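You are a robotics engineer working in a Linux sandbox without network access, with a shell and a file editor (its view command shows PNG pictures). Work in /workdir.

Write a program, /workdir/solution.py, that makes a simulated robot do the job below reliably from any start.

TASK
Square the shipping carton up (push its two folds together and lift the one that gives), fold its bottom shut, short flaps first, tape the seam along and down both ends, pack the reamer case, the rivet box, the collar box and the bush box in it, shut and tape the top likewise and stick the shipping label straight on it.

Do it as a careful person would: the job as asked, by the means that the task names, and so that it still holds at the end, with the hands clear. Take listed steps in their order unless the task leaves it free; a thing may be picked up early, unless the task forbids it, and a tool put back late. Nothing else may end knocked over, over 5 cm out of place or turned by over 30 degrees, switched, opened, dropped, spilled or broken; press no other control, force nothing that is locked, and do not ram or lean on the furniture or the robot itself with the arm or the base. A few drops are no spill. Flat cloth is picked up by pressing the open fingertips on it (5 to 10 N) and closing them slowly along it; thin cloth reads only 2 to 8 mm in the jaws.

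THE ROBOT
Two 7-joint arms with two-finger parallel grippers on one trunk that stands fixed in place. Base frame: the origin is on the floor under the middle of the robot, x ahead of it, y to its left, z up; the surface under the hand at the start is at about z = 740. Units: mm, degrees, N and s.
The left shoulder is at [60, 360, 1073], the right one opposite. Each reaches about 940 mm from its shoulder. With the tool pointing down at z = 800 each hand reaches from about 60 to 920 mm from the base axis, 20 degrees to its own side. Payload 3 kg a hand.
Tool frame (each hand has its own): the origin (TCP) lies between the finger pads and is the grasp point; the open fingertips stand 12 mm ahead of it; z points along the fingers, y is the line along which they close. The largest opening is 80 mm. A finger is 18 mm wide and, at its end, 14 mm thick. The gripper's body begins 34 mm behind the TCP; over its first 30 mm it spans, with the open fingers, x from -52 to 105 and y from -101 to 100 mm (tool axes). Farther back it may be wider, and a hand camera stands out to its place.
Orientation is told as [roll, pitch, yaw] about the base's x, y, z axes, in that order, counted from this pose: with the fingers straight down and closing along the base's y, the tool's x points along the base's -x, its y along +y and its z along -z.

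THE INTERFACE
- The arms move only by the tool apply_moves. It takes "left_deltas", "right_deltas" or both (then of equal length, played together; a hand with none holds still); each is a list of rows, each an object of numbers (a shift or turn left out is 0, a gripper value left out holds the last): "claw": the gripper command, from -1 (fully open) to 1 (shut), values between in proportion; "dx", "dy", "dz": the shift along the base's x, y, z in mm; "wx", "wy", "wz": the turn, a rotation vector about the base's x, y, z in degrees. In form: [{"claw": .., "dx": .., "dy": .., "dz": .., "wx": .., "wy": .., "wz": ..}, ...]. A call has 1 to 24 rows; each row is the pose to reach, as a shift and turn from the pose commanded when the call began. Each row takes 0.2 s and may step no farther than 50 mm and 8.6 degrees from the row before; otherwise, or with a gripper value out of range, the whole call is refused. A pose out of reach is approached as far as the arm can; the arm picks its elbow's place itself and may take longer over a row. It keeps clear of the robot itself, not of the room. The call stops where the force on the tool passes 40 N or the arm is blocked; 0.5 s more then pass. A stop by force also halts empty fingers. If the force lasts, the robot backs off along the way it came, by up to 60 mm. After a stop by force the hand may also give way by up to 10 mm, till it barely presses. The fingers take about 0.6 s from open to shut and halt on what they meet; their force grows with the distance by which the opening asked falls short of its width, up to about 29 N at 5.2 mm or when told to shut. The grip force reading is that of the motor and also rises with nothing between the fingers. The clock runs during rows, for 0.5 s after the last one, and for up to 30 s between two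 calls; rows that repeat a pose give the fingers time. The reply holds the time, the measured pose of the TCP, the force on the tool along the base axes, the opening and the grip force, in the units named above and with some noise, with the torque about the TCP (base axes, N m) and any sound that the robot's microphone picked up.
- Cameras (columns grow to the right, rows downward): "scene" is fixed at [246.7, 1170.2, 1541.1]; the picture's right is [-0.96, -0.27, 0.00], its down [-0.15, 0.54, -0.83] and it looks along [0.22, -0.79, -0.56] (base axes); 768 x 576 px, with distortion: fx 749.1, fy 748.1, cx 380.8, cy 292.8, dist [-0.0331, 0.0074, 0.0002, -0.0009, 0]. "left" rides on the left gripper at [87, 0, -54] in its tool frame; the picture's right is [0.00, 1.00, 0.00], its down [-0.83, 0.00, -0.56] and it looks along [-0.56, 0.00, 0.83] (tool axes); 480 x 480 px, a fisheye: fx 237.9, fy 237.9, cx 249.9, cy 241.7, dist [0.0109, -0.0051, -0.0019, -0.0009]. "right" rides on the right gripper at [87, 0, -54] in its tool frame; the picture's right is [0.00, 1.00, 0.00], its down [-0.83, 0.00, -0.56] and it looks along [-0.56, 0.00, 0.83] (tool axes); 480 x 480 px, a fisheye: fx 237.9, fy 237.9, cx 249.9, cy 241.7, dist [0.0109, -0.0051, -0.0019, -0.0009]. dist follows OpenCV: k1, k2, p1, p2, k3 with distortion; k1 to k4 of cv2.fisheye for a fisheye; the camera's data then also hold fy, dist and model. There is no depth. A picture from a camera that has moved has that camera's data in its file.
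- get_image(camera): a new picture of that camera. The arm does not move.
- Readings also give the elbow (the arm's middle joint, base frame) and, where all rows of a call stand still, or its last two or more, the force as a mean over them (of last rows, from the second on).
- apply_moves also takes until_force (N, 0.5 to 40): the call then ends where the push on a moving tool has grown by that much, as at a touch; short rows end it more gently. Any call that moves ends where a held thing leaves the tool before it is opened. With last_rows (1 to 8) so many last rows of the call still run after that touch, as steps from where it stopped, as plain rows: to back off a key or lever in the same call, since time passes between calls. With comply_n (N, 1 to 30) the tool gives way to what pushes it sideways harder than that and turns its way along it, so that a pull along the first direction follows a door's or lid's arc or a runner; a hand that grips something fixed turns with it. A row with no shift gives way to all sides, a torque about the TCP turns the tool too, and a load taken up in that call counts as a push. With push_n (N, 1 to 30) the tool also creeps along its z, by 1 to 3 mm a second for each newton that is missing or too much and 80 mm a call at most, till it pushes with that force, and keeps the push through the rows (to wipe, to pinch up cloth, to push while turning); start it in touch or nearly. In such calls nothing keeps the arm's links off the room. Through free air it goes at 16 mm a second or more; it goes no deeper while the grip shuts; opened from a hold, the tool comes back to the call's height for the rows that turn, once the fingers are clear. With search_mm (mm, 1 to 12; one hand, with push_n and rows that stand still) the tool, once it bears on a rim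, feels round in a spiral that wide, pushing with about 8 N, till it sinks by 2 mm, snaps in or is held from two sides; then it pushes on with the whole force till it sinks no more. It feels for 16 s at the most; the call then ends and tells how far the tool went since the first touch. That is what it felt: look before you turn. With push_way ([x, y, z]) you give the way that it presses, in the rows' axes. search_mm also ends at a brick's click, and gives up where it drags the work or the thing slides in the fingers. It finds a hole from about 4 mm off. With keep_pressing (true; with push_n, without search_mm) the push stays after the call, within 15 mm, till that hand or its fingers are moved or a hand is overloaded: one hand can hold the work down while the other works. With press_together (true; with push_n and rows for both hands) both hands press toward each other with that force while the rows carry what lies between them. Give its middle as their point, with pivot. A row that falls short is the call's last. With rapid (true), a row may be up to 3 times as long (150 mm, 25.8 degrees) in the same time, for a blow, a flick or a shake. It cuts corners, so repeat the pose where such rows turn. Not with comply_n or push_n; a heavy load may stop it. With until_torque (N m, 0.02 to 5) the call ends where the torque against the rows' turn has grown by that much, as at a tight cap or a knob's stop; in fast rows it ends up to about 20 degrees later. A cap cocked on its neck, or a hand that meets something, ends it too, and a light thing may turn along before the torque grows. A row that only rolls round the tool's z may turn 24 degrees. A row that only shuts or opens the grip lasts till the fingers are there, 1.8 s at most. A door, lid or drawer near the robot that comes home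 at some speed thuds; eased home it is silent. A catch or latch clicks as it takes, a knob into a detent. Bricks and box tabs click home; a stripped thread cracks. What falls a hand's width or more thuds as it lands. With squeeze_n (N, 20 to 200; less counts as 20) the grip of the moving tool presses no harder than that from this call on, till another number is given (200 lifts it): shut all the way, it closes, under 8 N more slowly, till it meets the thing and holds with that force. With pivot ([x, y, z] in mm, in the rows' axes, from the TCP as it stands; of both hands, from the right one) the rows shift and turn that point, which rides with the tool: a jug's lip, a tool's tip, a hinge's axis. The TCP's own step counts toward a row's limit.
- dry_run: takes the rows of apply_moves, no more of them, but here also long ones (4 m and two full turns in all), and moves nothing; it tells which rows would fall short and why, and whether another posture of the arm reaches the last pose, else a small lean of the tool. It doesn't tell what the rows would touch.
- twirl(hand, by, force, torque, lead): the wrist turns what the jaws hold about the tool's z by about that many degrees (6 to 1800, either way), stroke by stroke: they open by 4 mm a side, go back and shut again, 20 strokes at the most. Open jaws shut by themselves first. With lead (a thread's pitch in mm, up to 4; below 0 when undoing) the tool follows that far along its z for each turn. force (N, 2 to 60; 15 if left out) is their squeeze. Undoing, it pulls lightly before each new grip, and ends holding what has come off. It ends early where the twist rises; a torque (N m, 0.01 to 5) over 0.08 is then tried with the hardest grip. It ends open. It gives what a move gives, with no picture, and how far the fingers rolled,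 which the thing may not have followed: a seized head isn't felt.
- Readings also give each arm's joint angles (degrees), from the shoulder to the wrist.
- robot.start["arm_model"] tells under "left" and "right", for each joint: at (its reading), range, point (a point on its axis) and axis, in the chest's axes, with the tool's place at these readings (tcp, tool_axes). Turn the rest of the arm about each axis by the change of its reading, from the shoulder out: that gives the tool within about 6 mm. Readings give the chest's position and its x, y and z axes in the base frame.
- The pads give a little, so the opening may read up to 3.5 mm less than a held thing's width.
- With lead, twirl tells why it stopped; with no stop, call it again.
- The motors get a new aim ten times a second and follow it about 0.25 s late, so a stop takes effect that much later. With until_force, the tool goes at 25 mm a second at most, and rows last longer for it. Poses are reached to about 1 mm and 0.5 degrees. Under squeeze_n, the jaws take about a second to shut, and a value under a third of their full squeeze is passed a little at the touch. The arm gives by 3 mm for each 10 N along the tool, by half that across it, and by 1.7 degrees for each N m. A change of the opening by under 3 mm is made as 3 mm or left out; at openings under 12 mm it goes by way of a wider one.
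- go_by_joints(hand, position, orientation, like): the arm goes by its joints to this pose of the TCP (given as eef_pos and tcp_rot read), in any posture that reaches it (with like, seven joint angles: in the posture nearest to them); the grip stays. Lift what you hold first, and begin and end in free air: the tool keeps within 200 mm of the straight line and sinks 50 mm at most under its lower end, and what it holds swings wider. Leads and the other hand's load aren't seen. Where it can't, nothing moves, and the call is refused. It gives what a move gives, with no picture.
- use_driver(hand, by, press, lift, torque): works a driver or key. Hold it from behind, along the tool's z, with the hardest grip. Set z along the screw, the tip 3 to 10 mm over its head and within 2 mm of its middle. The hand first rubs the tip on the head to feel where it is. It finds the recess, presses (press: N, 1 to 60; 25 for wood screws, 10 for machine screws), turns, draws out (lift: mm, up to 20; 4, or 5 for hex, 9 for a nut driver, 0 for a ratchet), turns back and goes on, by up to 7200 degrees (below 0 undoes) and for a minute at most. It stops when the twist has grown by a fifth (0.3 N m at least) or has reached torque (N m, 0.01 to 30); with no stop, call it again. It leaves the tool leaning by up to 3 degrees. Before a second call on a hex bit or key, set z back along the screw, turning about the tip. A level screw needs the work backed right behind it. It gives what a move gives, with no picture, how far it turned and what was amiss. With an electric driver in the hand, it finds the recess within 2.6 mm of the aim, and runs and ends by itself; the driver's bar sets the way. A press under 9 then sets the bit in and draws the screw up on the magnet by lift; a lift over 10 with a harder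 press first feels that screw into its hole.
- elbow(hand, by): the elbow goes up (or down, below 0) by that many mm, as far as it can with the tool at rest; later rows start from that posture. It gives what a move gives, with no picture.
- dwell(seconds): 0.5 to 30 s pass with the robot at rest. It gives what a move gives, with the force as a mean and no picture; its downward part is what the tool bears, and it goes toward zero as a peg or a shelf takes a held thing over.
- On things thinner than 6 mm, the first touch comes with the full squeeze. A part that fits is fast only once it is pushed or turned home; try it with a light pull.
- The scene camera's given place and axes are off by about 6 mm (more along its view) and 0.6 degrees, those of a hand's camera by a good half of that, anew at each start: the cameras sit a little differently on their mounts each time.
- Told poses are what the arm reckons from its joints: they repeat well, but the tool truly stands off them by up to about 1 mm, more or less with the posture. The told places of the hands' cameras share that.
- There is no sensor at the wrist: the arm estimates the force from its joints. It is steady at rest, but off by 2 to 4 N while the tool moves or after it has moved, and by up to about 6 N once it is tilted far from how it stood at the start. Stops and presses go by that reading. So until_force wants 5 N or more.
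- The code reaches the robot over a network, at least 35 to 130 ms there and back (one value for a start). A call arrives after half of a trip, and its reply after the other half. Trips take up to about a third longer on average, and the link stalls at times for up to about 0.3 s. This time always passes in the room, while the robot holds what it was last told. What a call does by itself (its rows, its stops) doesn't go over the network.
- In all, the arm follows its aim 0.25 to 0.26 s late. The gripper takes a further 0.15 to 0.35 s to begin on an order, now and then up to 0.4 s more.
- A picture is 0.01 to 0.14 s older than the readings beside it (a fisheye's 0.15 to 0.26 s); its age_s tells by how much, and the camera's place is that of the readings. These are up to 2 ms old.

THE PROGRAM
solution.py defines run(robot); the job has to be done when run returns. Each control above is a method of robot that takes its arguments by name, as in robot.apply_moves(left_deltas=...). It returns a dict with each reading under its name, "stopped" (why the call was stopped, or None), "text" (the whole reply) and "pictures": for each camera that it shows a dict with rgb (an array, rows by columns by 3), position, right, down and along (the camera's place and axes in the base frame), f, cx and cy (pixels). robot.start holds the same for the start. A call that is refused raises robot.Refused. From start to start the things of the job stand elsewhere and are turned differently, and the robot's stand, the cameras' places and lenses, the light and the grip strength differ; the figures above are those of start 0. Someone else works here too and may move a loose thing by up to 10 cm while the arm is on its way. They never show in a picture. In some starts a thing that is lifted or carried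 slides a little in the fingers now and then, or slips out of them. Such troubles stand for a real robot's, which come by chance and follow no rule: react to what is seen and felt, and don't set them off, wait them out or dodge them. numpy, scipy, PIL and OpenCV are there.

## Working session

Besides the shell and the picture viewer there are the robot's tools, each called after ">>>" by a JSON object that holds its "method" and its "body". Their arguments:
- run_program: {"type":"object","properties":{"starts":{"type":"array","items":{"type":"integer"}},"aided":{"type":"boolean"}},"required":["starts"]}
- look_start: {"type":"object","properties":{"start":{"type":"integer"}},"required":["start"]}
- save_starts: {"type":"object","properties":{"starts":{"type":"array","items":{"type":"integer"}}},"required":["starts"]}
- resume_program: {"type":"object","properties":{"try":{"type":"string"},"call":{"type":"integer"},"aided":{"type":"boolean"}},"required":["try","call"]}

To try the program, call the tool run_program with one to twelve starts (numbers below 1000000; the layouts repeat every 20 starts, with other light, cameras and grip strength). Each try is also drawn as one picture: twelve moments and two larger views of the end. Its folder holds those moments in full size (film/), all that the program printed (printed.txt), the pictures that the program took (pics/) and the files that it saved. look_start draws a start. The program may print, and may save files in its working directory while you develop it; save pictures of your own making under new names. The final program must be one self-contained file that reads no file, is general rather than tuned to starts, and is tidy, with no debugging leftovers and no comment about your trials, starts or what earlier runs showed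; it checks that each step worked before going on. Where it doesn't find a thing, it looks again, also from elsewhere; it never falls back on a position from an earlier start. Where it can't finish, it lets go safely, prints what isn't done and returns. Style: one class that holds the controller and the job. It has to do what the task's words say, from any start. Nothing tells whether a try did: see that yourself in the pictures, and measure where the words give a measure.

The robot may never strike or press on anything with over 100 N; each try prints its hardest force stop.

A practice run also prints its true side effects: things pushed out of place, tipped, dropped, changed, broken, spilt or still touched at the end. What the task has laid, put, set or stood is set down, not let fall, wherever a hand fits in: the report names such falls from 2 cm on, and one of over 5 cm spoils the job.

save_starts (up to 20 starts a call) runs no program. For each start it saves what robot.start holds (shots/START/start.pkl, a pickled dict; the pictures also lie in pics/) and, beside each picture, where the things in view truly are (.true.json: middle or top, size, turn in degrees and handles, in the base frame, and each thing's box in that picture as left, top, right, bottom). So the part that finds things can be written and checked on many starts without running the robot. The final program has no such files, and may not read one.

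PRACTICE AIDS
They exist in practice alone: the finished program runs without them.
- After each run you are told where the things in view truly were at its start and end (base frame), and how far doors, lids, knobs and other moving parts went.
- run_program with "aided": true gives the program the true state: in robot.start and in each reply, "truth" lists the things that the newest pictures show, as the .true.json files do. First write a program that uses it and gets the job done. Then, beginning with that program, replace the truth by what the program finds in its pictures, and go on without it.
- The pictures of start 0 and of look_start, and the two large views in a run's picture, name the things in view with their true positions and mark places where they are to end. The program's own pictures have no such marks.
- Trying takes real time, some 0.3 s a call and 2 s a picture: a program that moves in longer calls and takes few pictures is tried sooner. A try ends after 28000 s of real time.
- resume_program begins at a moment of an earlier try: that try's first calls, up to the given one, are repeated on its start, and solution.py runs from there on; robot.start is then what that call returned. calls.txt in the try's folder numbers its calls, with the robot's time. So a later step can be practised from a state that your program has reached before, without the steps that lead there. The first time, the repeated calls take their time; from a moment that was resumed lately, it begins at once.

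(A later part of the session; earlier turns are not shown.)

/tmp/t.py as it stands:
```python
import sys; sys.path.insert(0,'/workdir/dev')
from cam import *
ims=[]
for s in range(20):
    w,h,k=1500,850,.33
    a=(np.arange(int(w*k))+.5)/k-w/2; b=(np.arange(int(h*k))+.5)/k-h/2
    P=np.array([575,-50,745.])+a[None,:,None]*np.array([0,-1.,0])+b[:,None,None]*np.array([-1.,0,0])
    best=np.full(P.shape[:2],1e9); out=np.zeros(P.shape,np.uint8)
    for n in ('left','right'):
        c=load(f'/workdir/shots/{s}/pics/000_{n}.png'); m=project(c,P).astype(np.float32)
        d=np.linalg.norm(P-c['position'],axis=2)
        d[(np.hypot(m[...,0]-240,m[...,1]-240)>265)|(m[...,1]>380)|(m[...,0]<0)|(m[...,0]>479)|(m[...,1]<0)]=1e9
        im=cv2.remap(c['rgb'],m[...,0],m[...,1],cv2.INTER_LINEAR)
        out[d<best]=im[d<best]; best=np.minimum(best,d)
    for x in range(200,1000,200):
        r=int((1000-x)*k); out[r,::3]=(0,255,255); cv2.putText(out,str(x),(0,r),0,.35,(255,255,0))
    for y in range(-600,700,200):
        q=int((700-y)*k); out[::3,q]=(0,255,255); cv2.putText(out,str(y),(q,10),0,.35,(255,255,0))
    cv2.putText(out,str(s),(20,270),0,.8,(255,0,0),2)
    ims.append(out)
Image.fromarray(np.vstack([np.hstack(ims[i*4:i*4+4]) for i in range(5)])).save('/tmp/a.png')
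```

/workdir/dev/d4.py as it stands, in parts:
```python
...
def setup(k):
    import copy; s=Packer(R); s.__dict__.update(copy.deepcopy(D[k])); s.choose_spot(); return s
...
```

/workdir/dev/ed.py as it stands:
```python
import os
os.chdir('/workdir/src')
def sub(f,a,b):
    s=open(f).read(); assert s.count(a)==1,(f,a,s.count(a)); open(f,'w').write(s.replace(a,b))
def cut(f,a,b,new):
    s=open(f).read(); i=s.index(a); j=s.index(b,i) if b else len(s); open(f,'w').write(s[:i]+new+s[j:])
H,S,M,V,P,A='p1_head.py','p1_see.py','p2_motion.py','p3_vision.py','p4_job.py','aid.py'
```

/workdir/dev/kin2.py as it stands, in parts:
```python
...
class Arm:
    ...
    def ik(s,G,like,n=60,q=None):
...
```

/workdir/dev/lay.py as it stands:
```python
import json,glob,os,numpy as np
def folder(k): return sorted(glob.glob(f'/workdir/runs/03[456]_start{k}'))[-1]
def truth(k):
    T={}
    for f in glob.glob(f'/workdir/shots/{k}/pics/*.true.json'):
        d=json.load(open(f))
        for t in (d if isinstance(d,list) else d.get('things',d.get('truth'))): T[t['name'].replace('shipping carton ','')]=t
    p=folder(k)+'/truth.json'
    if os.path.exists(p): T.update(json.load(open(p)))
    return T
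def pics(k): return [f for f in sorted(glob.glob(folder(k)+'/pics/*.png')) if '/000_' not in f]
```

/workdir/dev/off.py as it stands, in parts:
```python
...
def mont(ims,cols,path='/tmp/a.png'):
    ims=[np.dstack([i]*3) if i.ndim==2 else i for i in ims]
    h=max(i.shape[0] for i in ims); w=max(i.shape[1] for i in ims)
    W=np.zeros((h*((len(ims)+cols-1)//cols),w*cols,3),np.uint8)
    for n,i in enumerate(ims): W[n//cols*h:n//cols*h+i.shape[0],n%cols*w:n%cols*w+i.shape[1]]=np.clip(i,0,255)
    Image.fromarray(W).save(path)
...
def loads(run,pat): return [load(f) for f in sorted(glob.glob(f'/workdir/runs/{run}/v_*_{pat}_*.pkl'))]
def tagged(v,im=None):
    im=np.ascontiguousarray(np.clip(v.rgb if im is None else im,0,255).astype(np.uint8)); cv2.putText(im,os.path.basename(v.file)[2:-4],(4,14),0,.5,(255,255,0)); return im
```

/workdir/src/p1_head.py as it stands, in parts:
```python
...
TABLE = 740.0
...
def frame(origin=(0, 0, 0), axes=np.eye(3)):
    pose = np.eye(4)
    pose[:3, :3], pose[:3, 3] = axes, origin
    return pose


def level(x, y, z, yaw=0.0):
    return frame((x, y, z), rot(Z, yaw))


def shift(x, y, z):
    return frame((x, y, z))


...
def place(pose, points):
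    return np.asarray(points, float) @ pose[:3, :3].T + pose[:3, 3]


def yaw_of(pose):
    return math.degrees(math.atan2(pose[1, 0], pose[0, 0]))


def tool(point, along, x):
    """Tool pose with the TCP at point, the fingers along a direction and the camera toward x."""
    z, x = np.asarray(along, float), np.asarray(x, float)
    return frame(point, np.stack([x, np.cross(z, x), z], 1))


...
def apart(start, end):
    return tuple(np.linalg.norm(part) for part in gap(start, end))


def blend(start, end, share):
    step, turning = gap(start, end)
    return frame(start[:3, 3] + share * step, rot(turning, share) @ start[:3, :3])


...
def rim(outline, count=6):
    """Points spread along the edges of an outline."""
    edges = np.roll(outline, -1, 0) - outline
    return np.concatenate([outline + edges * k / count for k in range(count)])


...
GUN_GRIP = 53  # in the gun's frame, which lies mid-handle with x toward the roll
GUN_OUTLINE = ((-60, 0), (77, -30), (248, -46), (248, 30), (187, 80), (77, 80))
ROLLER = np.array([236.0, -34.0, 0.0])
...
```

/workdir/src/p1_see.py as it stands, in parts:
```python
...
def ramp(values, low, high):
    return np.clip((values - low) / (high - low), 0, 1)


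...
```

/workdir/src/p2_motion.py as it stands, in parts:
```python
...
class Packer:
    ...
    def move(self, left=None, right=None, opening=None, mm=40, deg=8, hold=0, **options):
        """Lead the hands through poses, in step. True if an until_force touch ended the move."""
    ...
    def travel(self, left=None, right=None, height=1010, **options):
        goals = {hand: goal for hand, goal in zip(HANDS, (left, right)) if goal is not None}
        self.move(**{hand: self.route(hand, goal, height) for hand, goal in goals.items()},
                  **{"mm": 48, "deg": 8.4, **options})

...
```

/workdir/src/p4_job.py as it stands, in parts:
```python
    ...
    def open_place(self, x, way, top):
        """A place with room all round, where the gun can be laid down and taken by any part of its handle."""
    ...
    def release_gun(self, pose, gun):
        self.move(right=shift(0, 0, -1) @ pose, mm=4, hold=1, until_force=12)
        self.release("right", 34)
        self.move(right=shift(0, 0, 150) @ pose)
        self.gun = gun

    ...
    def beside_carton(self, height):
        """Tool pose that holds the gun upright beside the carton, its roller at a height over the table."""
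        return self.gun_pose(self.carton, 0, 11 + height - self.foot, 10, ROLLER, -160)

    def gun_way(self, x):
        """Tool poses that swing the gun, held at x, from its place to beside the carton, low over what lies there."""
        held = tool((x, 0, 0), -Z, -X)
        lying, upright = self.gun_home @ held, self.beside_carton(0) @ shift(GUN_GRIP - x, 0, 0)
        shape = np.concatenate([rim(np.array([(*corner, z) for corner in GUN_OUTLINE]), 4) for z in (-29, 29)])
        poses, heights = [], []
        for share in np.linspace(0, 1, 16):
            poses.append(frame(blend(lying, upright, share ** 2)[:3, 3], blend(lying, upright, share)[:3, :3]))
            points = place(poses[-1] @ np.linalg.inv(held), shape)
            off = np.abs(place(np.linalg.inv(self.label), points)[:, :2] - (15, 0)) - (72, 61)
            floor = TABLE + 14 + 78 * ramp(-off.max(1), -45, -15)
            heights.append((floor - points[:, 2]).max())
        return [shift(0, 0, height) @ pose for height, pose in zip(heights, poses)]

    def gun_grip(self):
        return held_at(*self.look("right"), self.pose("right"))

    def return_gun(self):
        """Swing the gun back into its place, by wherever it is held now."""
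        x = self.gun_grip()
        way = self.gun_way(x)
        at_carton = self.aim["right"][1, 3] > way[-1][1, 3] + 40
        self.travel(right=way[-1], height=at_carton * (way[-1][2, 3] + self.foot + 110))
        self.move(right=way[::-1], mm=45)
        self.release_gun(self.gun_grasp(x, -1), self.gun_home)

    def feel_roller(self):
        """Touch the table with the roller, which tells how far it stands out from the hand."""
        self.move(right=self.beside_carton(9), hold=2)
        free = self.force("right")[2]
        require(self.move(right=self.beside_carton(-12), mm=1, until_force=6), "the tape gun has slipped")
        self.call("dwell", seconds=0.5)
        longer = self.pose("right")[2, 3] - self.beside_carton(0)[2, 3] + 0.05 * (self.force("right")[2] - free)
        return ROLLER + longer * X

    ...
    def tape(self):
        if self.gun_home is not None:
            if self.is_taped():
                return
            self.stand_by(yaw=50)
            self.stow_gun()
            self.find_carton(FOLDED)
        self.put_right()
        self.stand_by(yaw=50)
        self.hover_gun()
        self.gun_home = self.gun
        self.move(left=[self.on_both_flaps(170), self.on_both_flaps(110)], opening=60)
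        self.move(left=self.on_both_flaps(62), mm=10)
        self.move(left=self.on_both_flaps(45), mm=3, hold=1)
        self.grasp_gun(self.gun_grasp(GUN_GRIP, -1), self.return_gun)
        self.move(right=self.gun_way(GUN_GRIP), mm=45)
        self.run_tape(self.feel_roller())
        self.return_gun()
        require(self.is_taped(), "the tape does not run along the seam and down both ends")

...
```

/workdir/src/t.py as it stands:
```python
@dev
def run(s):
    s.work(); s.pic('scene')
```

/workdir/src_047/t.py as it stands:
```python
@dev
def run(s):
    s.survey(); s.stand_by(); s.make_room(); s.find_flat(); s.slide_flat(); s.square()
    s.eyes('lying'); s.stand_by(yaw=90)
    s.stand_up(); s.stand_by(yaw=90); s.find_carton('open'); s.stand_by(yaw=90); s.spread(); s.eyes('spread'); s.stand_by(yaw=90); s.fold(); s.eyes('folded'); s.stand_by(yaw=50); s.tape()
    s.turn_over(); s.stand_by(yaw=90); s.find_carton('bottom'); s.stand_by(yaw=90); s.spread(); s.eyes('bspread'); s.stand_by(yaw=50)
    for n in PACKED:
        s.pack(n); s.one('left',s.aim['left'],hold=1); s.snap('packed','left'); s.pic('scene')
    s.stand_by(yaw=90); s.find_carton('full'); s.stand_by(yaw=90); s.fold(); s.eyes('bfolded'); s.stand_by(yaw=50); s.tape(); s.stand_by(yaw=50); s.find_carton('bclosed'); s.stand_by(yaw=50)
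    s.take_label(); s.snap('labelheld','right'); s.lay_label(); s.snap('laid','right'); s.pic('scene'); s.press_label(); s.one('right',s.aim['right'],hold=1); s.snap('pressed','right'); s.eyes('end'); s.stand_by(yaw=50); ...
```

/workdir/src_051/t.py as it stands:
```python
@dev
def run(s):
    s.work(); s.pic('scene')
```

```bash
cd /workdir/dev; cat > e54.py <<'E'
from ed import *
cut(P,"    def gun_way(","    def gun_grip(",'''    def gun_way(self, gun, x):
        """Tool poses that swing the gun, held at x, from lying to beside the carton, low over all below."""
        held = tool((x, 0, 0), -Z, -X)
        lying, upright = gun @ held, self.beside_carton(0) @ shift(GUN_GRIP - x, 0, 0)
        shape = np.concatenate([rim(np.array([(*corner, z) for corner in GUN_OUTLINE]), 4) for z in (-29, 29)])
        way = [shift(0, 0, 14) @ lying]
        for share in np.linspace(0, 1, 18):
            pose = frame(blend(lying, upright, share ** 2)[:3, 3], blend(lying, upright, share)[:3, :3])
            points = place(pose @ np.linalg.inv(held), shape)
            off_feeder = (np.abs(place(np.linalg.inv(self.label), points)[:, :2] - (15, 0)) - (72, 61)).max(1)
            floor = TABLE + 14 + 78 * ramp(-off_feeder, -30, -10)
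            way.append(shift(0, 0, (floor - points[:, 2]).max()) @ pose)
        return way

''')
cut(P,"    def return_gun(","    def feel_roller(",'''    def return_gun(self):
        """Swing the gun back into its place, or into the open if it has slid in the fingers."""
        x = self.gun_grip()
        goal = self.gun_home if x == GUN_GRIP else self.open_place(x, -1, 0)
        way = self.gun_way(goal, x)
        at_carton = self.aim["right"][1, 3] > way[-1][1, 3] + 40
        self.travel(right=way[-1], height=at_carton * (way[-1][2, 3] + self.foot + 110))
        self.move(right=way[::-1], mm=45, deg=8.4)
        self.release_gun(shift(0, 0, -14) @ way[0], goal)

''')
sub(P,"self.move(right=self.gun_way(GUN_GRIP), mm=45)","self.move(right=self.gun_way(self.gun, GUN_GRIP), mm=45, deg=8.4)")
E
python3 e54.py; cat > g4.py <<'E'
from kin2 import *
A=Arm('right')
for k in range(20):
    s=setup(k); s.gun_home=s.gun; s.foot=126; s.carton=level(*s.spot,TABLE+126); out=[]; s.boxes={}
    for x in (53,-45):
        g=s.gun if x==53 else s.open_place(x,-1,0)
        way=s.gun_way(g,x); q=np.array([0,0,0,140,0,40,0.]); m=[]; em=0
        for p in way:
            q,e,P=A.ik(p,[0,0,0,130,0,60,-45],25,q); m.append(np.minimum(q-A.rng[:,0],A.rng[:,1]-q)); em=max(em,e)
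        m=np.array(m); i,j=np.unravel_index(m.argmin(),m.shape)
        out.append(f"margin {m.min():.0f} at {i} j{j+1} err {em:.0f} {g[:2,3].astype(int)} {yaw_of(g):.0f}")
        if x==53:
            low=[int(place(p@np.linalg.inv(tool((x,0,0),-Z,-X)),ROLLER)[2]-TABLE) for p in way]
            steps=sum(math.ceil(max(apart(a,b)[0]/45,apart(a,b)[1]/8.4)) for a,b in zip(way,way[1:]))
    print(k,low[1::3],steps,out)
E
python3 g4.py
```

```text
0 [59, 46, 47, 45, 40, 33] 18 ['margin 31 at 1 j4 err 0 [ 470 -306] 19', 'margin 36 at 0 j4 err 0 [ 550 -300] 90']
1 [43, 46, 47, 45, 40, 33] 17 ['margin 25 at 0 j4 err 0 [ 424 -260] 8', 'margin 19 at 0 j4 err 0 [ 450 -250] 90']
2 [121, 111, 102, 65, 53, 33] 19 ['margin 23 at 1 j4 err 0 [ 422 -487] 16', 'margin 22 at 0 j4 err 0 [ 450 -450] 90']
3 [121, 72, 86, 91, 88, 33] 20 ['margin 3 at 1 j4 err 0 [ 316 -440] 2', 'margin 20 at 0 j4 err 0 [ 450 -400] 90']
4 [43, 46, 47, 45, 66, 33] 21 ['margin 29 at 0 j4 err 0 [ 422 -523] -7', 'margin 34 at 0 j4 err 0 [ 500 -500] 90']
5 [43, 46, 47, 45, 40, 33] 17 ['margin 37 at 0 j4 err 0 [ 479 -490] -13', 'margin 33 at 0 j4 err 0 [ 550 -400] 60']
6 [121, 67, 95, 87, 85, 33] 20 ['margin 14 at 1 j4 err 0 [ 365 -492] 2', 'margin 15 at 0 j4 err 0 [ 450 -400] 60']
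7 [121, 61, 76, 54, 40, 33] 19 ['margin 26 at 1 j4 err 0 [ 416 -540] 1', 'margin 24 at 0 j4 err 0 [ 500 -400] 60']
8 [75, 46, 47, 45, 40, 33] 18 ['margin 9 at 1 j4 err 0 [ 352 -425] 14', 'margin 20 at 0 j4 err 0 [ 450 -400] 90']
9 [43, 46, 47, 45, 40, 33] 17 ['margin 22 at 0 j4 err 0 [ 409 -437] -18', 'margin 24 at 0 j4 err 0 [ 500 -400] 60']
10 [100, 46, 47, 45, 40, 33] 19 ['margin 19 at 1 j4 err 0 [ 410 -410] 3', 'margin 20 at 0 j4 err 0 [ 450 -400] 90']
11 [43, 46, 47, 45, 40, 33] 17 ['margin 34 at 0 j4 err 0 [ 458 -502] -11', 'margin 33 at 0 j4 err 0 [ 550 -400] 60']
12 [43, 46, 47, 45, 40, 33] 17 ['margin 26 at 0 j4 err 0 [ 412 -519] 1', 'margin 24 at 0 j4 err 0 [ 500 -400] 60']
13 [49, 46, 47, 45, 40, 33] 18 ['margin 5 at 1 j4 err 0 [ 322 -389] 8', 'margin 18 at 0 j4 err 0 [ 450 -350] 90']
14 [120, 58, 74, 51, 40, 33] 19 ['margin 5 at 1 j4 err 0 [ 323 -469] 15', 'margin 22 at 0 j4 err 0 [ 450 -450] 90']
15 [121, 71, 86, 91, 88, 33] 20 ['margin 4 at 1 j4 err 0 [ 319 -444] 2', 'margin 20 at 0 j4 err 0 [ 450 -400] 90']
16 [121, 60, 77, 54, 40, 33] 19 ['margin 23 at 1 j4 err 0 [ 417 -492] 2', 'margin 24 at 0 j4 err 0 [ 500 -400] 60']
17 [43, 46, 47, 45, 40, 33] 19 ['margin 9 at 1 j4 err 0 [ 304 -529] 9', 'margin 13 at 0 j4 err 0 [ 400 -500] 60']
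18 [43, 46, 47, 45, 62, 33] 18 ['margin 5 at 0 j4 err 0 [ 298 -466] -2', 'margin 22 at 0 j4 err 0 [ 450 -450] 90']
19 [43, 46, 47, 45, 40, 33] 17 ['margin 11 at 0 j4 err 0 [ 348 -408] -3', 'margin 20 at 0 j4 err 0 [ 450 -400] 90']
```

```bash
cd /workdir/src; ./mk t.py
```

```text
(no output)
```

>>> {"method": "run_program", "body": {"starts": [34,23,21,35], "aided": true}}

```text
start 34: the program ran to its end; ended at 754 s after 369 calls; force stops 0; side effects: none; picture: runs/052_start34/film.png
truly, at the start (base frame, mm): shipping carton middle [377.0, -59.0, 742.0], turned -89.0 degrees; reamer case middle [457.0, 288.0, 752.0], turned -137.0 degrees; shipping carton inside top [333.0, -60.0, 818.0], turned -89.0 degrees; rivet box middle [578.0, 226.0, 758.0], turned -101.0 degrees; collar box middle [308.0, 158.0, 758.0], turned -179.0 degrees; bush box middle [329.0, 259.0, 757.0], turned 126.0 degrees; shipping label middle [651.0, -352.0, 815.0], turned -121.0 degrees; label feeder middle [674.0, -366.0, 777.0], turned -121.0 degrees; shipping carton back top flap middle [469.0, -207.0, 751.0], turned to 0.0 degrees (shut 90.0, open 0.0); shipping carton right top flap middle [465.0, -238.0, 744.0], turned to -0.0 degrees (shut 90.0, open 0.0); leaflet middle [734.0, 62.0, 873.0], turned -91.0 degrees; shipping carton back wall middle [380.0, -209.0, 751.0], turned to 178.0 degrees (shut 90.0, open 0.0); red tape gun middle [412.0, -432.0, 769.0], turned 13.0 degrees; shipping carton front top flap middle [466.0, -58.0, 742.0], turned to 0.0 degrees (shut 90.0, open 0.0); shipping carton right wall middle [380.0, -239.0, 744.0], turned to 2.0 degrees (shut 90.0, open 0.0); shipping carton left top flap middle [462.0, -28.0, 748.0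], turned to 0.0 degrees (shut 90.0, open 0.0)
truly, at the end (base frame, mm): shipping carton middle [478.0, 144.0, 866.0], turned -177.0 degrees; reamer case middle [531.0, 410.0, 752.0], turned -180.0 degrees; shipping carton inside top [482.0, 67.0, 911.0], turned -177.0 degrees; rivet box middle [531.0, 304.0, 758.0], turned -90.0 degrees; collar box middle [680.0, 409.0, 758.0], turned 180.0 degrees; bush box middle [396.0, 410.0, 757.0], turned 180.0 degrees; shipping label middle [651.0, -352.0, 815.0], turned -121.0 degrees; shipping carton back wall middle [483.0, -10.0, 866.0], turned to 91.1 degrees (shut 90.0, open 0.0); shipping carton back bottom flap middle [481.0, 29.0, 917.0], turned to 90.0 degrees (shut 90.0, open 0.0); shipping carton front bottom flap middle [480.0, 106.0, 917.0], turned to 90.1 degrees (shut 90.0, open 0.0); red tape gun middle [405.0, -441.0, 769.0], turned 15.0 degrees; label feeder middle [674.0, -366.0, 777.0], turned -121.0 degrees; shipping carton right bottom flap middle [412.0, 63.0, 913.0], turned to 89.8 degrees (shut 90.0, open 0.0); red tray middle [547.0, 600.0, 757.0], turned -90.0 degrees; shipping carton left bottom flap middle [549.0, 72.0, 913.0], turned to 89.8 degrees (shut 90.0, open 0.0); shipping carton back top flap middle [483.0, -9.0, 778.0], turned to 1.3 degrees (shut 90.0, open 0.0)
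truly, parts that move: shipping carton back top flap turns from 90 (shut) to 0 (open) degrees: 0 at the start, -1.9 to 2.3 on the way, 1.3 at the end; shipping carton right top flap turns from 90 (shut) to 0 (open) degrees: -0 at the start, -0 to 0.1 on the way, 0.1 at the end; shipping carton back wall turns from 90 (shut) to 0 (open) degrees: 178 at the start, 45 to 178 on the way, 91.1 at the end; shipping carton front top flap turns from 90 (shut) to 0 (open) degrees: 0 at the start, -0.3 to 2.1 on the way, 0.4 at the end; shipping carton right wall turns from 90 (shut) to 0 (open) degrees: 2 at the start, 2 to 135 on the way, 88.9 at the end; shipping carton left top flap turns from 90 (shut) to 0 (open) degrees: 0 at the start, 0 to 0 on the way, 0 at the end; shipping carton back bottom flap turns from 90 (shut) to 0 (open) degrees: 0 at the start, -90.2 to 90.3 on the way, 90 at the end; shipping carton right bottom flap turns from 90 (shut) to 0 (open) degrees: -0 at the start, -0 to 104 on the way, 89.8 at the end
Trouble: the tape does not run along the seam and down both ends
Trouble: the tape does not run along the seam and down both ends
Trouble: stopped in row 5 (right hand): the held thing left the tool
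Trouble: the tape does not run along the seam and down both ends
Not done: tape the bottom; turn the carton over; pack the bush box; pack the collar box; pack the reamer case; pack the rivet box; shut the top; tape the top; stick the label on

start 23: the program ran to its end; ended at 809 s after 385 calls; force stops 0; side effects: none; picture: runs/052_start23/film.png
truly, at the start (base frame, mm): shipping carton middle [402.0, 20.0, 742.0], turned -90.0 degrees; reamer case middle [592.0, 120.0, 752.0], turned 67.0 degrees; shipping carton inside top [357.0, 20.0, 818.0], turned -90.0 degrees; rivet box middle [389.0, 286.0, 758.0], turned -100.0 degrees; collar box middle [243.0, 345.0, 758.0], turned -82.0 degrees; bush box middle [592.0, 274.0, 757.0], turned 96.0 degrees; shipping label middle [627.0, -335.0, 815.0], turned -90.0 degrees; shipping carton back top flap middle [491.0, -130.0, 751.0], turned to 0.0 degrees (shut 90.0, open 0.0); shipping carton back wall middle [402.0, -130.0, 751.0], turned to 178.0 degrees (shut 90.0, open 0.0); shipping carton front top flap middle [491.0, 20.0, 742.0], turned to 0.0 degrees (shut 90.0, open 0.0); shipping carton left top flap middle [487.0, 50.0, 748.0], turned to 0.0 degrees (shut 90.0, open 0.0); shipping carton back bottom flap middle [313.0, -130.0, 751.0], turned to 0.0 degrees (shut 90.0, open 0.0); shipping carton left wall middle [402.0, 50.0, 748.0], turned to 2.0 degrees (shut 90.0, open 0.0); label feeder middle [653.0, -335.0, 777.0], turned -90.0 degrees; leaflet middle [781.0, 15.0, 873.0], turned -90.0 degrees; shipping carton front bottom flap middle [313.0, 20.0, 742.0], turned to 0.0 degrees (shut 90.0, open 0.0)
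truly, at the end (base frame, mm): shipping carton middle [480.0, 125.0, 866.0], turned -171.0 degrees; reamer case middle [445.0, 463.0, 752.0], turned 180.0 degrees; shipping carton inside top [493.0, 49.0, 911.0], turned -171.0 degrees; rivet box middle [389.0, 286.0, 758.0], turned -100.0 degrees; collar box middle [697.0, 464.0, 758.0], turned 180.0 degrees; bush box middle [578.0, 461.0, 757.0], turned 180.0 degrees; shipping label middle [627.0, -335.0, 815.0], turned -90.0 degrees; red tape gun middle [420.0, -417.0, 769.0], turned 3.0 degrees; shipping carton back wall middle [499.0, -28.0, 866.0], turned to 92.5 degrees (shut 90.0, open 0.0); shipping carton front bottom flap middle [486.0, 87.0, 917.0], turned to 90.1 degrees (shut 90.0, open 0.0); label feeder middle [653.0, -335.0, 777.0], turned -90.0 degrees; shipping carton back bottom flap middle [493.0, 10.0, 917.0], turned to 90.1 degrees (shut 90.0, open 0.0); shipping carton left bottom flap middle [557.0, 61.0, 913.0], turned to 89.8 degrees (shut 90.0, open 0.0); shipping carton right bottom flap middle [422.0, 36.0, 913.0], turned to 89.8 degrees (shut 90.0, open 0.0); shipping carton front top flap middle [480.0, 124.0, 778.0], turned to 0.7 degrees (shut 90.0, open 0.0); shipping carton back top flap middle [499.0, -27.0, 778.0], turned to 1.1 degrees (shut 90.0, open 0.0)
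truly, parts that move: shipping carton back top flap turns from 90 (shut) to 0 (open) degrees: 0 at the start, -0.5 to 1.8 on the way, 1.1 at the end; shipping carton back wall turns from 90 (shut) to 0 (open) degrees: 178 at the start, 45 to 178 on the way, 92.5 at the end; shipping carton front top flap turns from 90 (shut) to 0 (open) degrees: 0 at the start, 0 to 3.6 on the way, 0.7 at the end; shipping carton left top flap turns from 90 (shut) to 0 (open) degrees: 0 at the start, 0 to 0 on the way, 0 at the end; shipping carton back bottom flap turns from 90 (shut) to 0 (open) degrees: 0 at the start, -90.1 to 90.3 on the way, 90.1 at the end; shipping carton left wall turns from 90 (shut) to 0 (open) degrees: 2 at the start, 2 to 135 on the way, 87.5 at the end; shipping carton front bottom flap turns from 90 (shut) to 0 (open) degrees: 0 at the start, -89.9 to 90.3 on the way, 90.1 at the end; shipping carton left bottom flap turns from 90 (shut) to 0 (open) degrees: 0 at the start, 0 to 103.1 on the way, 89.8 at the end
Trouble: stopped in row 21 (right hand): the held thing left the tool
Trouble: the tape does not run along the seam and down both ends
Trouble: the tape does not run along the seam and down both ends
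Trouble: the tape does not run along the seam and down both ends
Not done: tape the bottom; turn the carton over; pack the bush box; pack the collar box; pack the reamer case; pack the rivet box; shut the top; tape the top; stick the label on

start 21: the program ran to its end; ended at 725 s after 366 calls; force stops 1, the hardest at 43 N; side effects: none; picture: runs/052_start21/film.png
truly, at the start (base frame, mm): shipping carton middle [405.0, 57.0, 742.0], turned -107.0 degrees; reamer case middle [430.0, 303.0, 752.0], turned 146.0 degrees; shipping carton inside top [362.0, 70.0, 818.0], turned -107.0 degrees; rivet box middle [280.0, 281.0, 758.0], turned -52.0 degrees; collar box middle [592.0, 346.0, 758.0], turned 5.0 degrees; bush box middle [379.0, 450.0, 757.0], turned -23.0 degrees; shipping label middle [756.0, -206.0, 815.0], turned -83.0 degrees; shipping carton back wall middle [361.0, -87.0, 751.0], turned to 178.0 degrees (shut 90.0, open 0.0); shipping carton back top flap middle [446.0, -113.0, 751.0], turned to 0.0 degrees (shut 90.0, open 0.0); shipping carton back bottom flap middle [276.0, -61.0, 751.0], turned to 0.0 degrees (shut 90.0, open 0.0); shipping carton front top flap middle [490.0, 31.0, 742.0], turned to 0.0 degrees (shut 90.0, open 0.0); shipping carton left wall middle [413.0, 85.0, 748.0], turned to 2.0 degrees (shut 90.0, open 0.0); shipping carton left top flap middle [495.0, 61.0, 748.0], turned to 0.0 degrees (shut 90.0, open 0.0); shipping carton front bottom flap middle [320.0, 82.0, 742.0], turned to 0.0 degrees (shut 90.0, open 0.0); shipping carton left bottom flap middle [332.0, 110.0, 748.0], turned to 0.0 degrees (shut 90.0, open 0.0); red tape gun middle [515.0, -232.0, 769.0], turned 7.0 degrees
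truly, at the end (base frame, mm): shipping carton middle [536.0, 269.0, 866.0], turned -142.0 degrees; reamer case middle [547.0, 562.0, 752.0], turned -180.0 degrees; shipping carton inside top [583.0, 209.0, 911.0], turned -142.0 degrees; rivet box middle [396.0, 561.0, 758.0], turned 0.0 degrees; collar box middle [591.0, 351.0, 758.0], turned 11.0 degrees; bush box middle [379.0, 450.0, 757.0], turned -23.0 degrees; shipping label middle [756.0, -206.0, 815.0], turned -83.0 degrees; shipping carton front bottom flap middle [554.0, 245.0, 941.0], turned to 51.9 degrees (shut 90.0, open 0.0); red tape gun middle [490.0, -229.0, 769.0], turned 10.0 degrees; shipping carton left bottom flap middle [636.0, 251.0, 914.0], turned to 88.0 degrees (shut 90.0, open 0.0); shipping carton left wall middle [666.0, 274.0, 866.0], turned to 88.8 degrees (shut 90.0, open 0.0); shipping carton right bottom flap middle [529.0, 165.0, 914.0], turned to 88.0 degrees (shut 90.0, open 0.0); shipping carton front top flap middle [538.0, 266.0, 778.0], turned to 5.5 degrees (shut 90.0, open 0.0); shipping carton right wall middle [499.0, 141.0, 866.0], turned to 88.8 degrees (shut 90.0, open 0.0); shipping carton back bottom flap middle [610.0, 170.0, 940.0], turned to 52.4 degrees (shut 90.0, open 0.0); red tray middle [547.0, 750.0, 757.0], turned -90.0 degrees
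truly, parts that move: shipping carton back wall turns from 90 (shut) to 0 (open) degrees: 178 at the start, 45 to 178 on the way, 91.2 at the end; shipping carton back top flap turns from 90 (shut) to 0 (open) degrees: 0 at the start, -0.1 to 1.8 on the way, 1.3 at the end; shipping carton back bottom flap turns from 90 (shut) to 0 (open) degrees: 0 at the start, -89.6 to 90.3 on the way, 52.4 at the end; shipping carton front top flap turns from 90 (shut) to 0 (open) degrees: 0 at the start, 0 to 7 on the way, 5.5 at the end; shipping carton left wall turns from 90 (shut) to 0 (open) degrees: 2 at the start, 2 to 135 on the way, 88.8 at the end; shipping carton left top flap turns from 90 (shut) to 0 (open) degrees: 0 at the start, 0 to 1.5 on the way, 1.4 at the end; shipping carton front bottom flap turns from 90 (shut) to 0 (open) degrees: 0 at the start, -90.5 to 90.3 on the way, 51.9 at the end; shipping carton left bottom flap turns from 90 (shut) to 0 (open) degrees: 0 at the start, 0 to 101.7 on the way, 88 at the end
Trouble: the tape does not run along the seam and down both ends
Trouble: stopped in row 7 (left hand): the force on the tool passed its limit at 43 N (the readings are from after the stop)
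Trouble: the tape does not run along the seam and down both ends
Trouble: the carton cannot be found
Not done: tape the bottom; turn the carton over; pack the bush box; pack the collar box; pack the reamer case; pack the rivet box; shut the top; tape the top; stick the label on

start 35: the program ran to its end; ended at 799 s after 401 calls; force stops 0; side effects: none; picture: runs/052_start35/film.png
truly, at the start (base frame, mm): shipping carton middle [402.0, 20.0, 742.0], turned -90.0 degrees; reamer case middle [606.0, 31.0, 752.0], turned -27.0 degrees; shipping carton inside top [357.0, 20.0, 818.0], turned -90.0 degrees; rivet box middle [355.0, 185.0, 758.0], turned -12.0 degrees; collar box middle [431.0, 399.0, 758.0], turned -66.0 degrees; bush box middle [553.0, 153.0, 757.0], turned 5.0 degrees; shipping label middle [627.0, -335.0, 815.0], turned -90.0 degrees; shipping carton back top flap middle [491.0, -130.0, 751.0], turned to 0.0 degrees (shut 90.0, open 0.0); shipping carton back wall middle [402.0, -130.0, 751.0], turned to 178.0 degrees (shut 90.0, open 0.0); label feeder middle [653.0, -335.0, 777.0], turned -90.0 degrees; shipping carton back bottom flap middle [313.0, -130.0, 751.0], turned to 0.0 degrees (shut 90.0, open 0.0); red tape gun middle [411.0, -425.0, 769.0], turned 0.0 degrees; shipping carton front top flap middle [491.0, 20.0, 742.0], turned to 0.0 degrees (shut 90.0, open 0.0); shipping carton left top flap middle [487.0, 50.0, 748.0], turned to 0.0 degrees (shut 90.0, open 0.0); leaflet middle [781.0, 15.0, 873.0], turned -90.0 degrees; shipping carton left wall middle [402.0, 50.0, 748.0], turned to 2.0 degrees (shut 90.0, open 0.0)
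truly, at the end (base frame, mm): shipping carton middle [530.0, 123.0, 866.0], turned -176.0 degrees; reamer case middle [573.0, 368.0, 752.0], turned 0.0 degrees; shipping carton inside top [536.0, 47.0, 911.0], turned -176.0 degrees; rivet box middle [572.0, 457.0, 758.0], turned 0.0 degrees; collar box middle [431.0, 399.0, 758.0], turned -66.0 degrees; bush box middle [678.0, 458.0, 757.0], turned -90.0 degrees; shipping label middle [627.0, -335.0, 815.0], turned -90.0 degrees; red tape gun middle [415.0, -419.0, 769.0], turned 3.0 degrees; shipping carton front bottom flap middle [533.0, 85.0, 917.0], turned to 90.0 degrees (shut 90.0, open 0.0); label feeder middle [653.0, -335.0, 777.0], turned -90.0 degrees; shipping carton back wall middle [540.0, -30.0, 866.0], turned to 90.6 degrees (shut 90.0, open 0.0); shipping carton back bottom flap middle [537.0, 8.0, 917.0], turned to 89.9 degrees (shut 90.0, open 0.0); shipping carton right bottom flap middle [467.0, 41.0, 913.0], turned to 89.7 degrees (shut 90.0, open 0.0); shipping carton left bottom flap middle [604.0, 52.0, 913.0], turned to 89.7 degrees (shut 90.0, open 0.0); shipping carton front top flap middle [530.0, 123.0, 778.0], turned to 0.7 degrees (shut 90.0, open 0.0); shipping carton right wall middle [429.0, 39.0, 866.0], turned to 89.4 degrees (shut 90.0, open 0.0)
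truly, parts that move: shipping carton back top flap turns from 90 (shut) to 0 (open) degrees: 0 at the start, -1.2 to 2.2 on the way, 1 at the end; shipping carton back wall turns from 90 (shut) to 0 (open) degrees: 178 at the start, 45 to 178 on the way, 90.6 at the end; shipping carton back bottom flap turns from 90 (shut) to 0 (open) degrees: 0 at the start, -90.2 to 90.3 on the way, 89.9 at the end; shipping carton front top flap turns from 90 (shut) to 0 (open) degrees: 0 at the start, -0.5 to 2.5 on the way, 0.7 at the end; shipping carton left top flap turns from 90 (shut) to 0 (open) degrees: 0 at the start, 0 to 0 on the way, 0 at the end; shipping carton left wall turns from 90 (shut) to 0 (open) degrees: 2 at the start, 2 to 135 on the way, 89.4 at the end; shipping carton left bottom flap turns from 90 (shut) to 0 (open) degrees: 0 at the start, 0 to 101.3 on the way, 89.7 at the end; shipping carton right wall turns from 90 (shut) to 0 (open) degrees: 2 at the start, 2 to 135 on the way, 89.4 at the end
Trouble: the tape does not run along the seam and down both ends
Trouble: the tape does not run along the seam and down both ends
Trouble: the tape does not run along the seam and down both ends
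Trouble: the tape does not run along the seam and down both ends
Not done: tape the bottom; turn the carton over; pack the bush box; pack the collar box; pack the reamer case; pack the rivet box; shut the top; tape the top; stick the label on
```

```bash
cd /workdir; f(){ awk '/^STEP tape/{on=1} on' runs/$1/log.txt | sed -n "$2" | sed 's/Q\[[^]]*\]//g; s/  */ /g; s/\[ /[/g; s/stops so far.*//' | cut -c1-170; echo; }; f 052_start35 1,40p; cd dev; cat > m1.py <<'E'
from off import *
ims=[]
for r in ('052_start35','052_start34'):
    V=loads(r,'find_carton'); M=loads(r,'mishap'); n=[m.d['n'] for m in M if m.d['n']>160][0]
    ims+=[tagged(v) for v in V if n-6<v.d['n']<n][-2:]
mont(ims,4)
E
python3 m1.py
```

```text
STEP tape #121
#122 t=263.7 stand_by L [480 382 1060] [0 0 -50] F[0 0 1] M[-0.19, 0.07, -0.12] o80 R [480 -299 1060] [0 0 50] F[2 1 -1] M[-0.3, 0.41, 0.02] o80 
#123 t=268.4 go_by_joints L [480 381 1060] [0 0 -50] F[-1 -1 0] M[-0.04, -0.12, -0.08] o80 
#124 t=271.3 hover_gun R [406 -440 958] [0 0 2] F[3 1 0] M[-0.18, 0.24, 0.0] o56 
 SEEN red tape gun [314.6 -442.4 769. ] 0.7 fit [0.72] err [-2.4 -0.4] 0.7 tilt 0
#126 t=274.6 tape L [478 39 991] [0 -30 -49] F[-2 -1 3] M[0.08, 0.15, -0.2] o60 
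#127 t=276.2 tape L [478 39 945] [0 -30 -49] F[-2 0 8] M[-0.01, 0.08, -0.25] o60 
#128 t=278.1 tape L [478 38 934] [0 -30 -49] F[-2 0 20] M[0.03, 0.27, -0.24] o59 
#129 t=280.2 grasp_gun R [367 -442 829] [0 0 1] F[0 2 0] M[-0.5, 0.07, -0.07] o50 
#130 t=283.4 grasp_gun R [367 -442 769] [0 0 1] F[2 3 0] M[-0.37, 0.19, 0.04] o50 
#131 t=285.3 grasp_gun R [368 -442 769] [0 0 1] F[3 1 0] M[-0.27, 0.66, -0.02] o22 
#132 t=290.2 tape R [532 -119 954] [90 80 1] F[3 6 1] M[-0.35, 0.35, 0.52] o22 
#133 t=291.4 feel_roller R [532 -119 946] [89 80 0] F[2 6 1] M[-0.29, 0.39, 0.67] o22 
#134 t=293.9 feel_roller R [532 -120 940] [90 80 1] F[2 5 6] M[-0.34, 0.35, 0.49] o22 stopped in row 10 (right hand): the force on the tool changed by as much as was aske
#135 t=294.9 feel_roller L [478 38 936] [0 -31 -49] F[-1 -1 7] M[0.11, 0.08, -0.14] o60 R [532 -120 940] [90 80 1] F[2 5 6] M[-0.36, 0.34, 0.49] o22 
#136 t=297.6 run_tape R [674 44 1060] [91 84 2] F[2 8 0] M[-0.34, 0.47, 0.58] o22 
#138 t=300.2 run_tape R [647 42 1061] [91 82 2] F[11 6 2] M[-0.33, -0.65, 0.6] o22 heard: rip
#139 t=302.8 run_tape R [647 42 1100] [90 82 1] F[8 6 2] M[-0.63, -0.81, 0.28] o22 heard: rip
#140 t=305.1 run_tape R [641 43 1117] [91 82 2] F[4 7 4] M[-0.31, -0.14, 0.72] o22 
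#141 t=307.5 run_tape R [578 42 1119] [90 80 1] F[4 5 10] M[-0.24, 0.14, 0.56] o22 heard: rip, rip
#142 t=310.1 run_tape L [526 98 958] [0 -50 -89] F[-2 1 2] M[0.04, 0.05, 0.09] o60 
#143 t=311.8 run_tape L [526 99 934] [0 -51 -89] F[-4 0 5] M[0.04, 0.08, 0.19] o80 
#144 t=317.1 run_tape R [352 37 1090] [90 48 2] F[3 6 10] M[-0.15, -0.45, 0.52] o22 heard: rip, rip, rip, rip
#145 t=318.3 run_tape R [324 37 1086] [90 46 2] F[5 6 11] M[-0.31, -0.56, 0.74] o22 heard: rip
#146 t=323.6 run_tape R [241 36 1015] [90 19 1] F[2 6 2] M[-0.46, 0.65, 0.8] o22 
#147 t=326.0 run_tape R [228 35 976] [90 10 1] F[3 7 2] M[-0.51, 0.72, 0.89] o22 heard: rip
#148 t=327.9 run_tape R [236 35 976] [90 10 1] F[-1 6 1] M[-0.41, 0.81, 0.49] o22 
#149 t=330.9 run_tape R [237 36 931] [90 10 1] F[3 6 0] M[-0.45, 0.57, 0.65] o22 
#150 t=332.4 run_tape R [276 36 1000] [90 34 1] F[4 5 2] M[-0.4, 0.56, 0.49] o22 
#151 t=334.0 run_tape R [300 36 1020] [90 44 1] F[3 6 0] M[-0.33, 0.57, 0.46] o22 
#152 t=335.1 run_tape R [320 37 1032] [90 50 1] F[2 5 0] M[-0.32, 0.33, 0.26] o22 heard: snap
#153 t=337.8 run_tape R [330 37 1128] [90 65 1] F[1 6 -1] M[-0.1, 0.46, 0.2] o22 
#154 t=340.5 run_tape L [524 204 1058] [0 -50 -89] F[-2 0 4] M[0.16, -0.08, -0.12] o80 R [512 -119 1116] [90 80 1] F[2 5 0] M[-0.23, 0.31, 0.68] o22 
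#156 t=342.3 return_gun R [532 -118 954] [90 80 1] F[3 5 0] M[-0.37, 0.43, 0.63] o22 
#157 t=347.0 return_gun R [367 -441 783] [0 0 1] F[2 1 -2] M[-0.16, 0.38, 0.07] o22 
#158 t=348.7 release_gun R [367 -441 770] [0 0 1] F[2 2 -3] M[-0.19, 0.5, 0.06] o22 stopped in row 5 (right hand): the force on the tool changed by as much as was asked; 
#159 t=350.4 release_gun R [368 -441 770] [0 0 1] F[2 1 0] M[-0.21, 0.19, 0.18] o56 
#160 t=351.9 release_gun R [367 -442 919] [0 0 1] F[3 1 -1] M[-0.06, 0.43, -0.22] o56 
#161 t=355.0 find_carton L [652 166 1073] [0 -18 -135] F[0 1 1] M[-0.24, -0.03, 0.08] o80 R [403 -84 1066] [0 -18 45] F[1 2 0] M[-0.16, 0.22, -0.08] o56 
 CARTON [536.8 39.8] yaw 5.2 moved 10 flaps [78 88 84 86] shear 1 fit 0.33; err [1.3 0.3] Bb=90 fbf=90 lbf=90 ltf=0 lw=89 rbf=90 rtf=0
```

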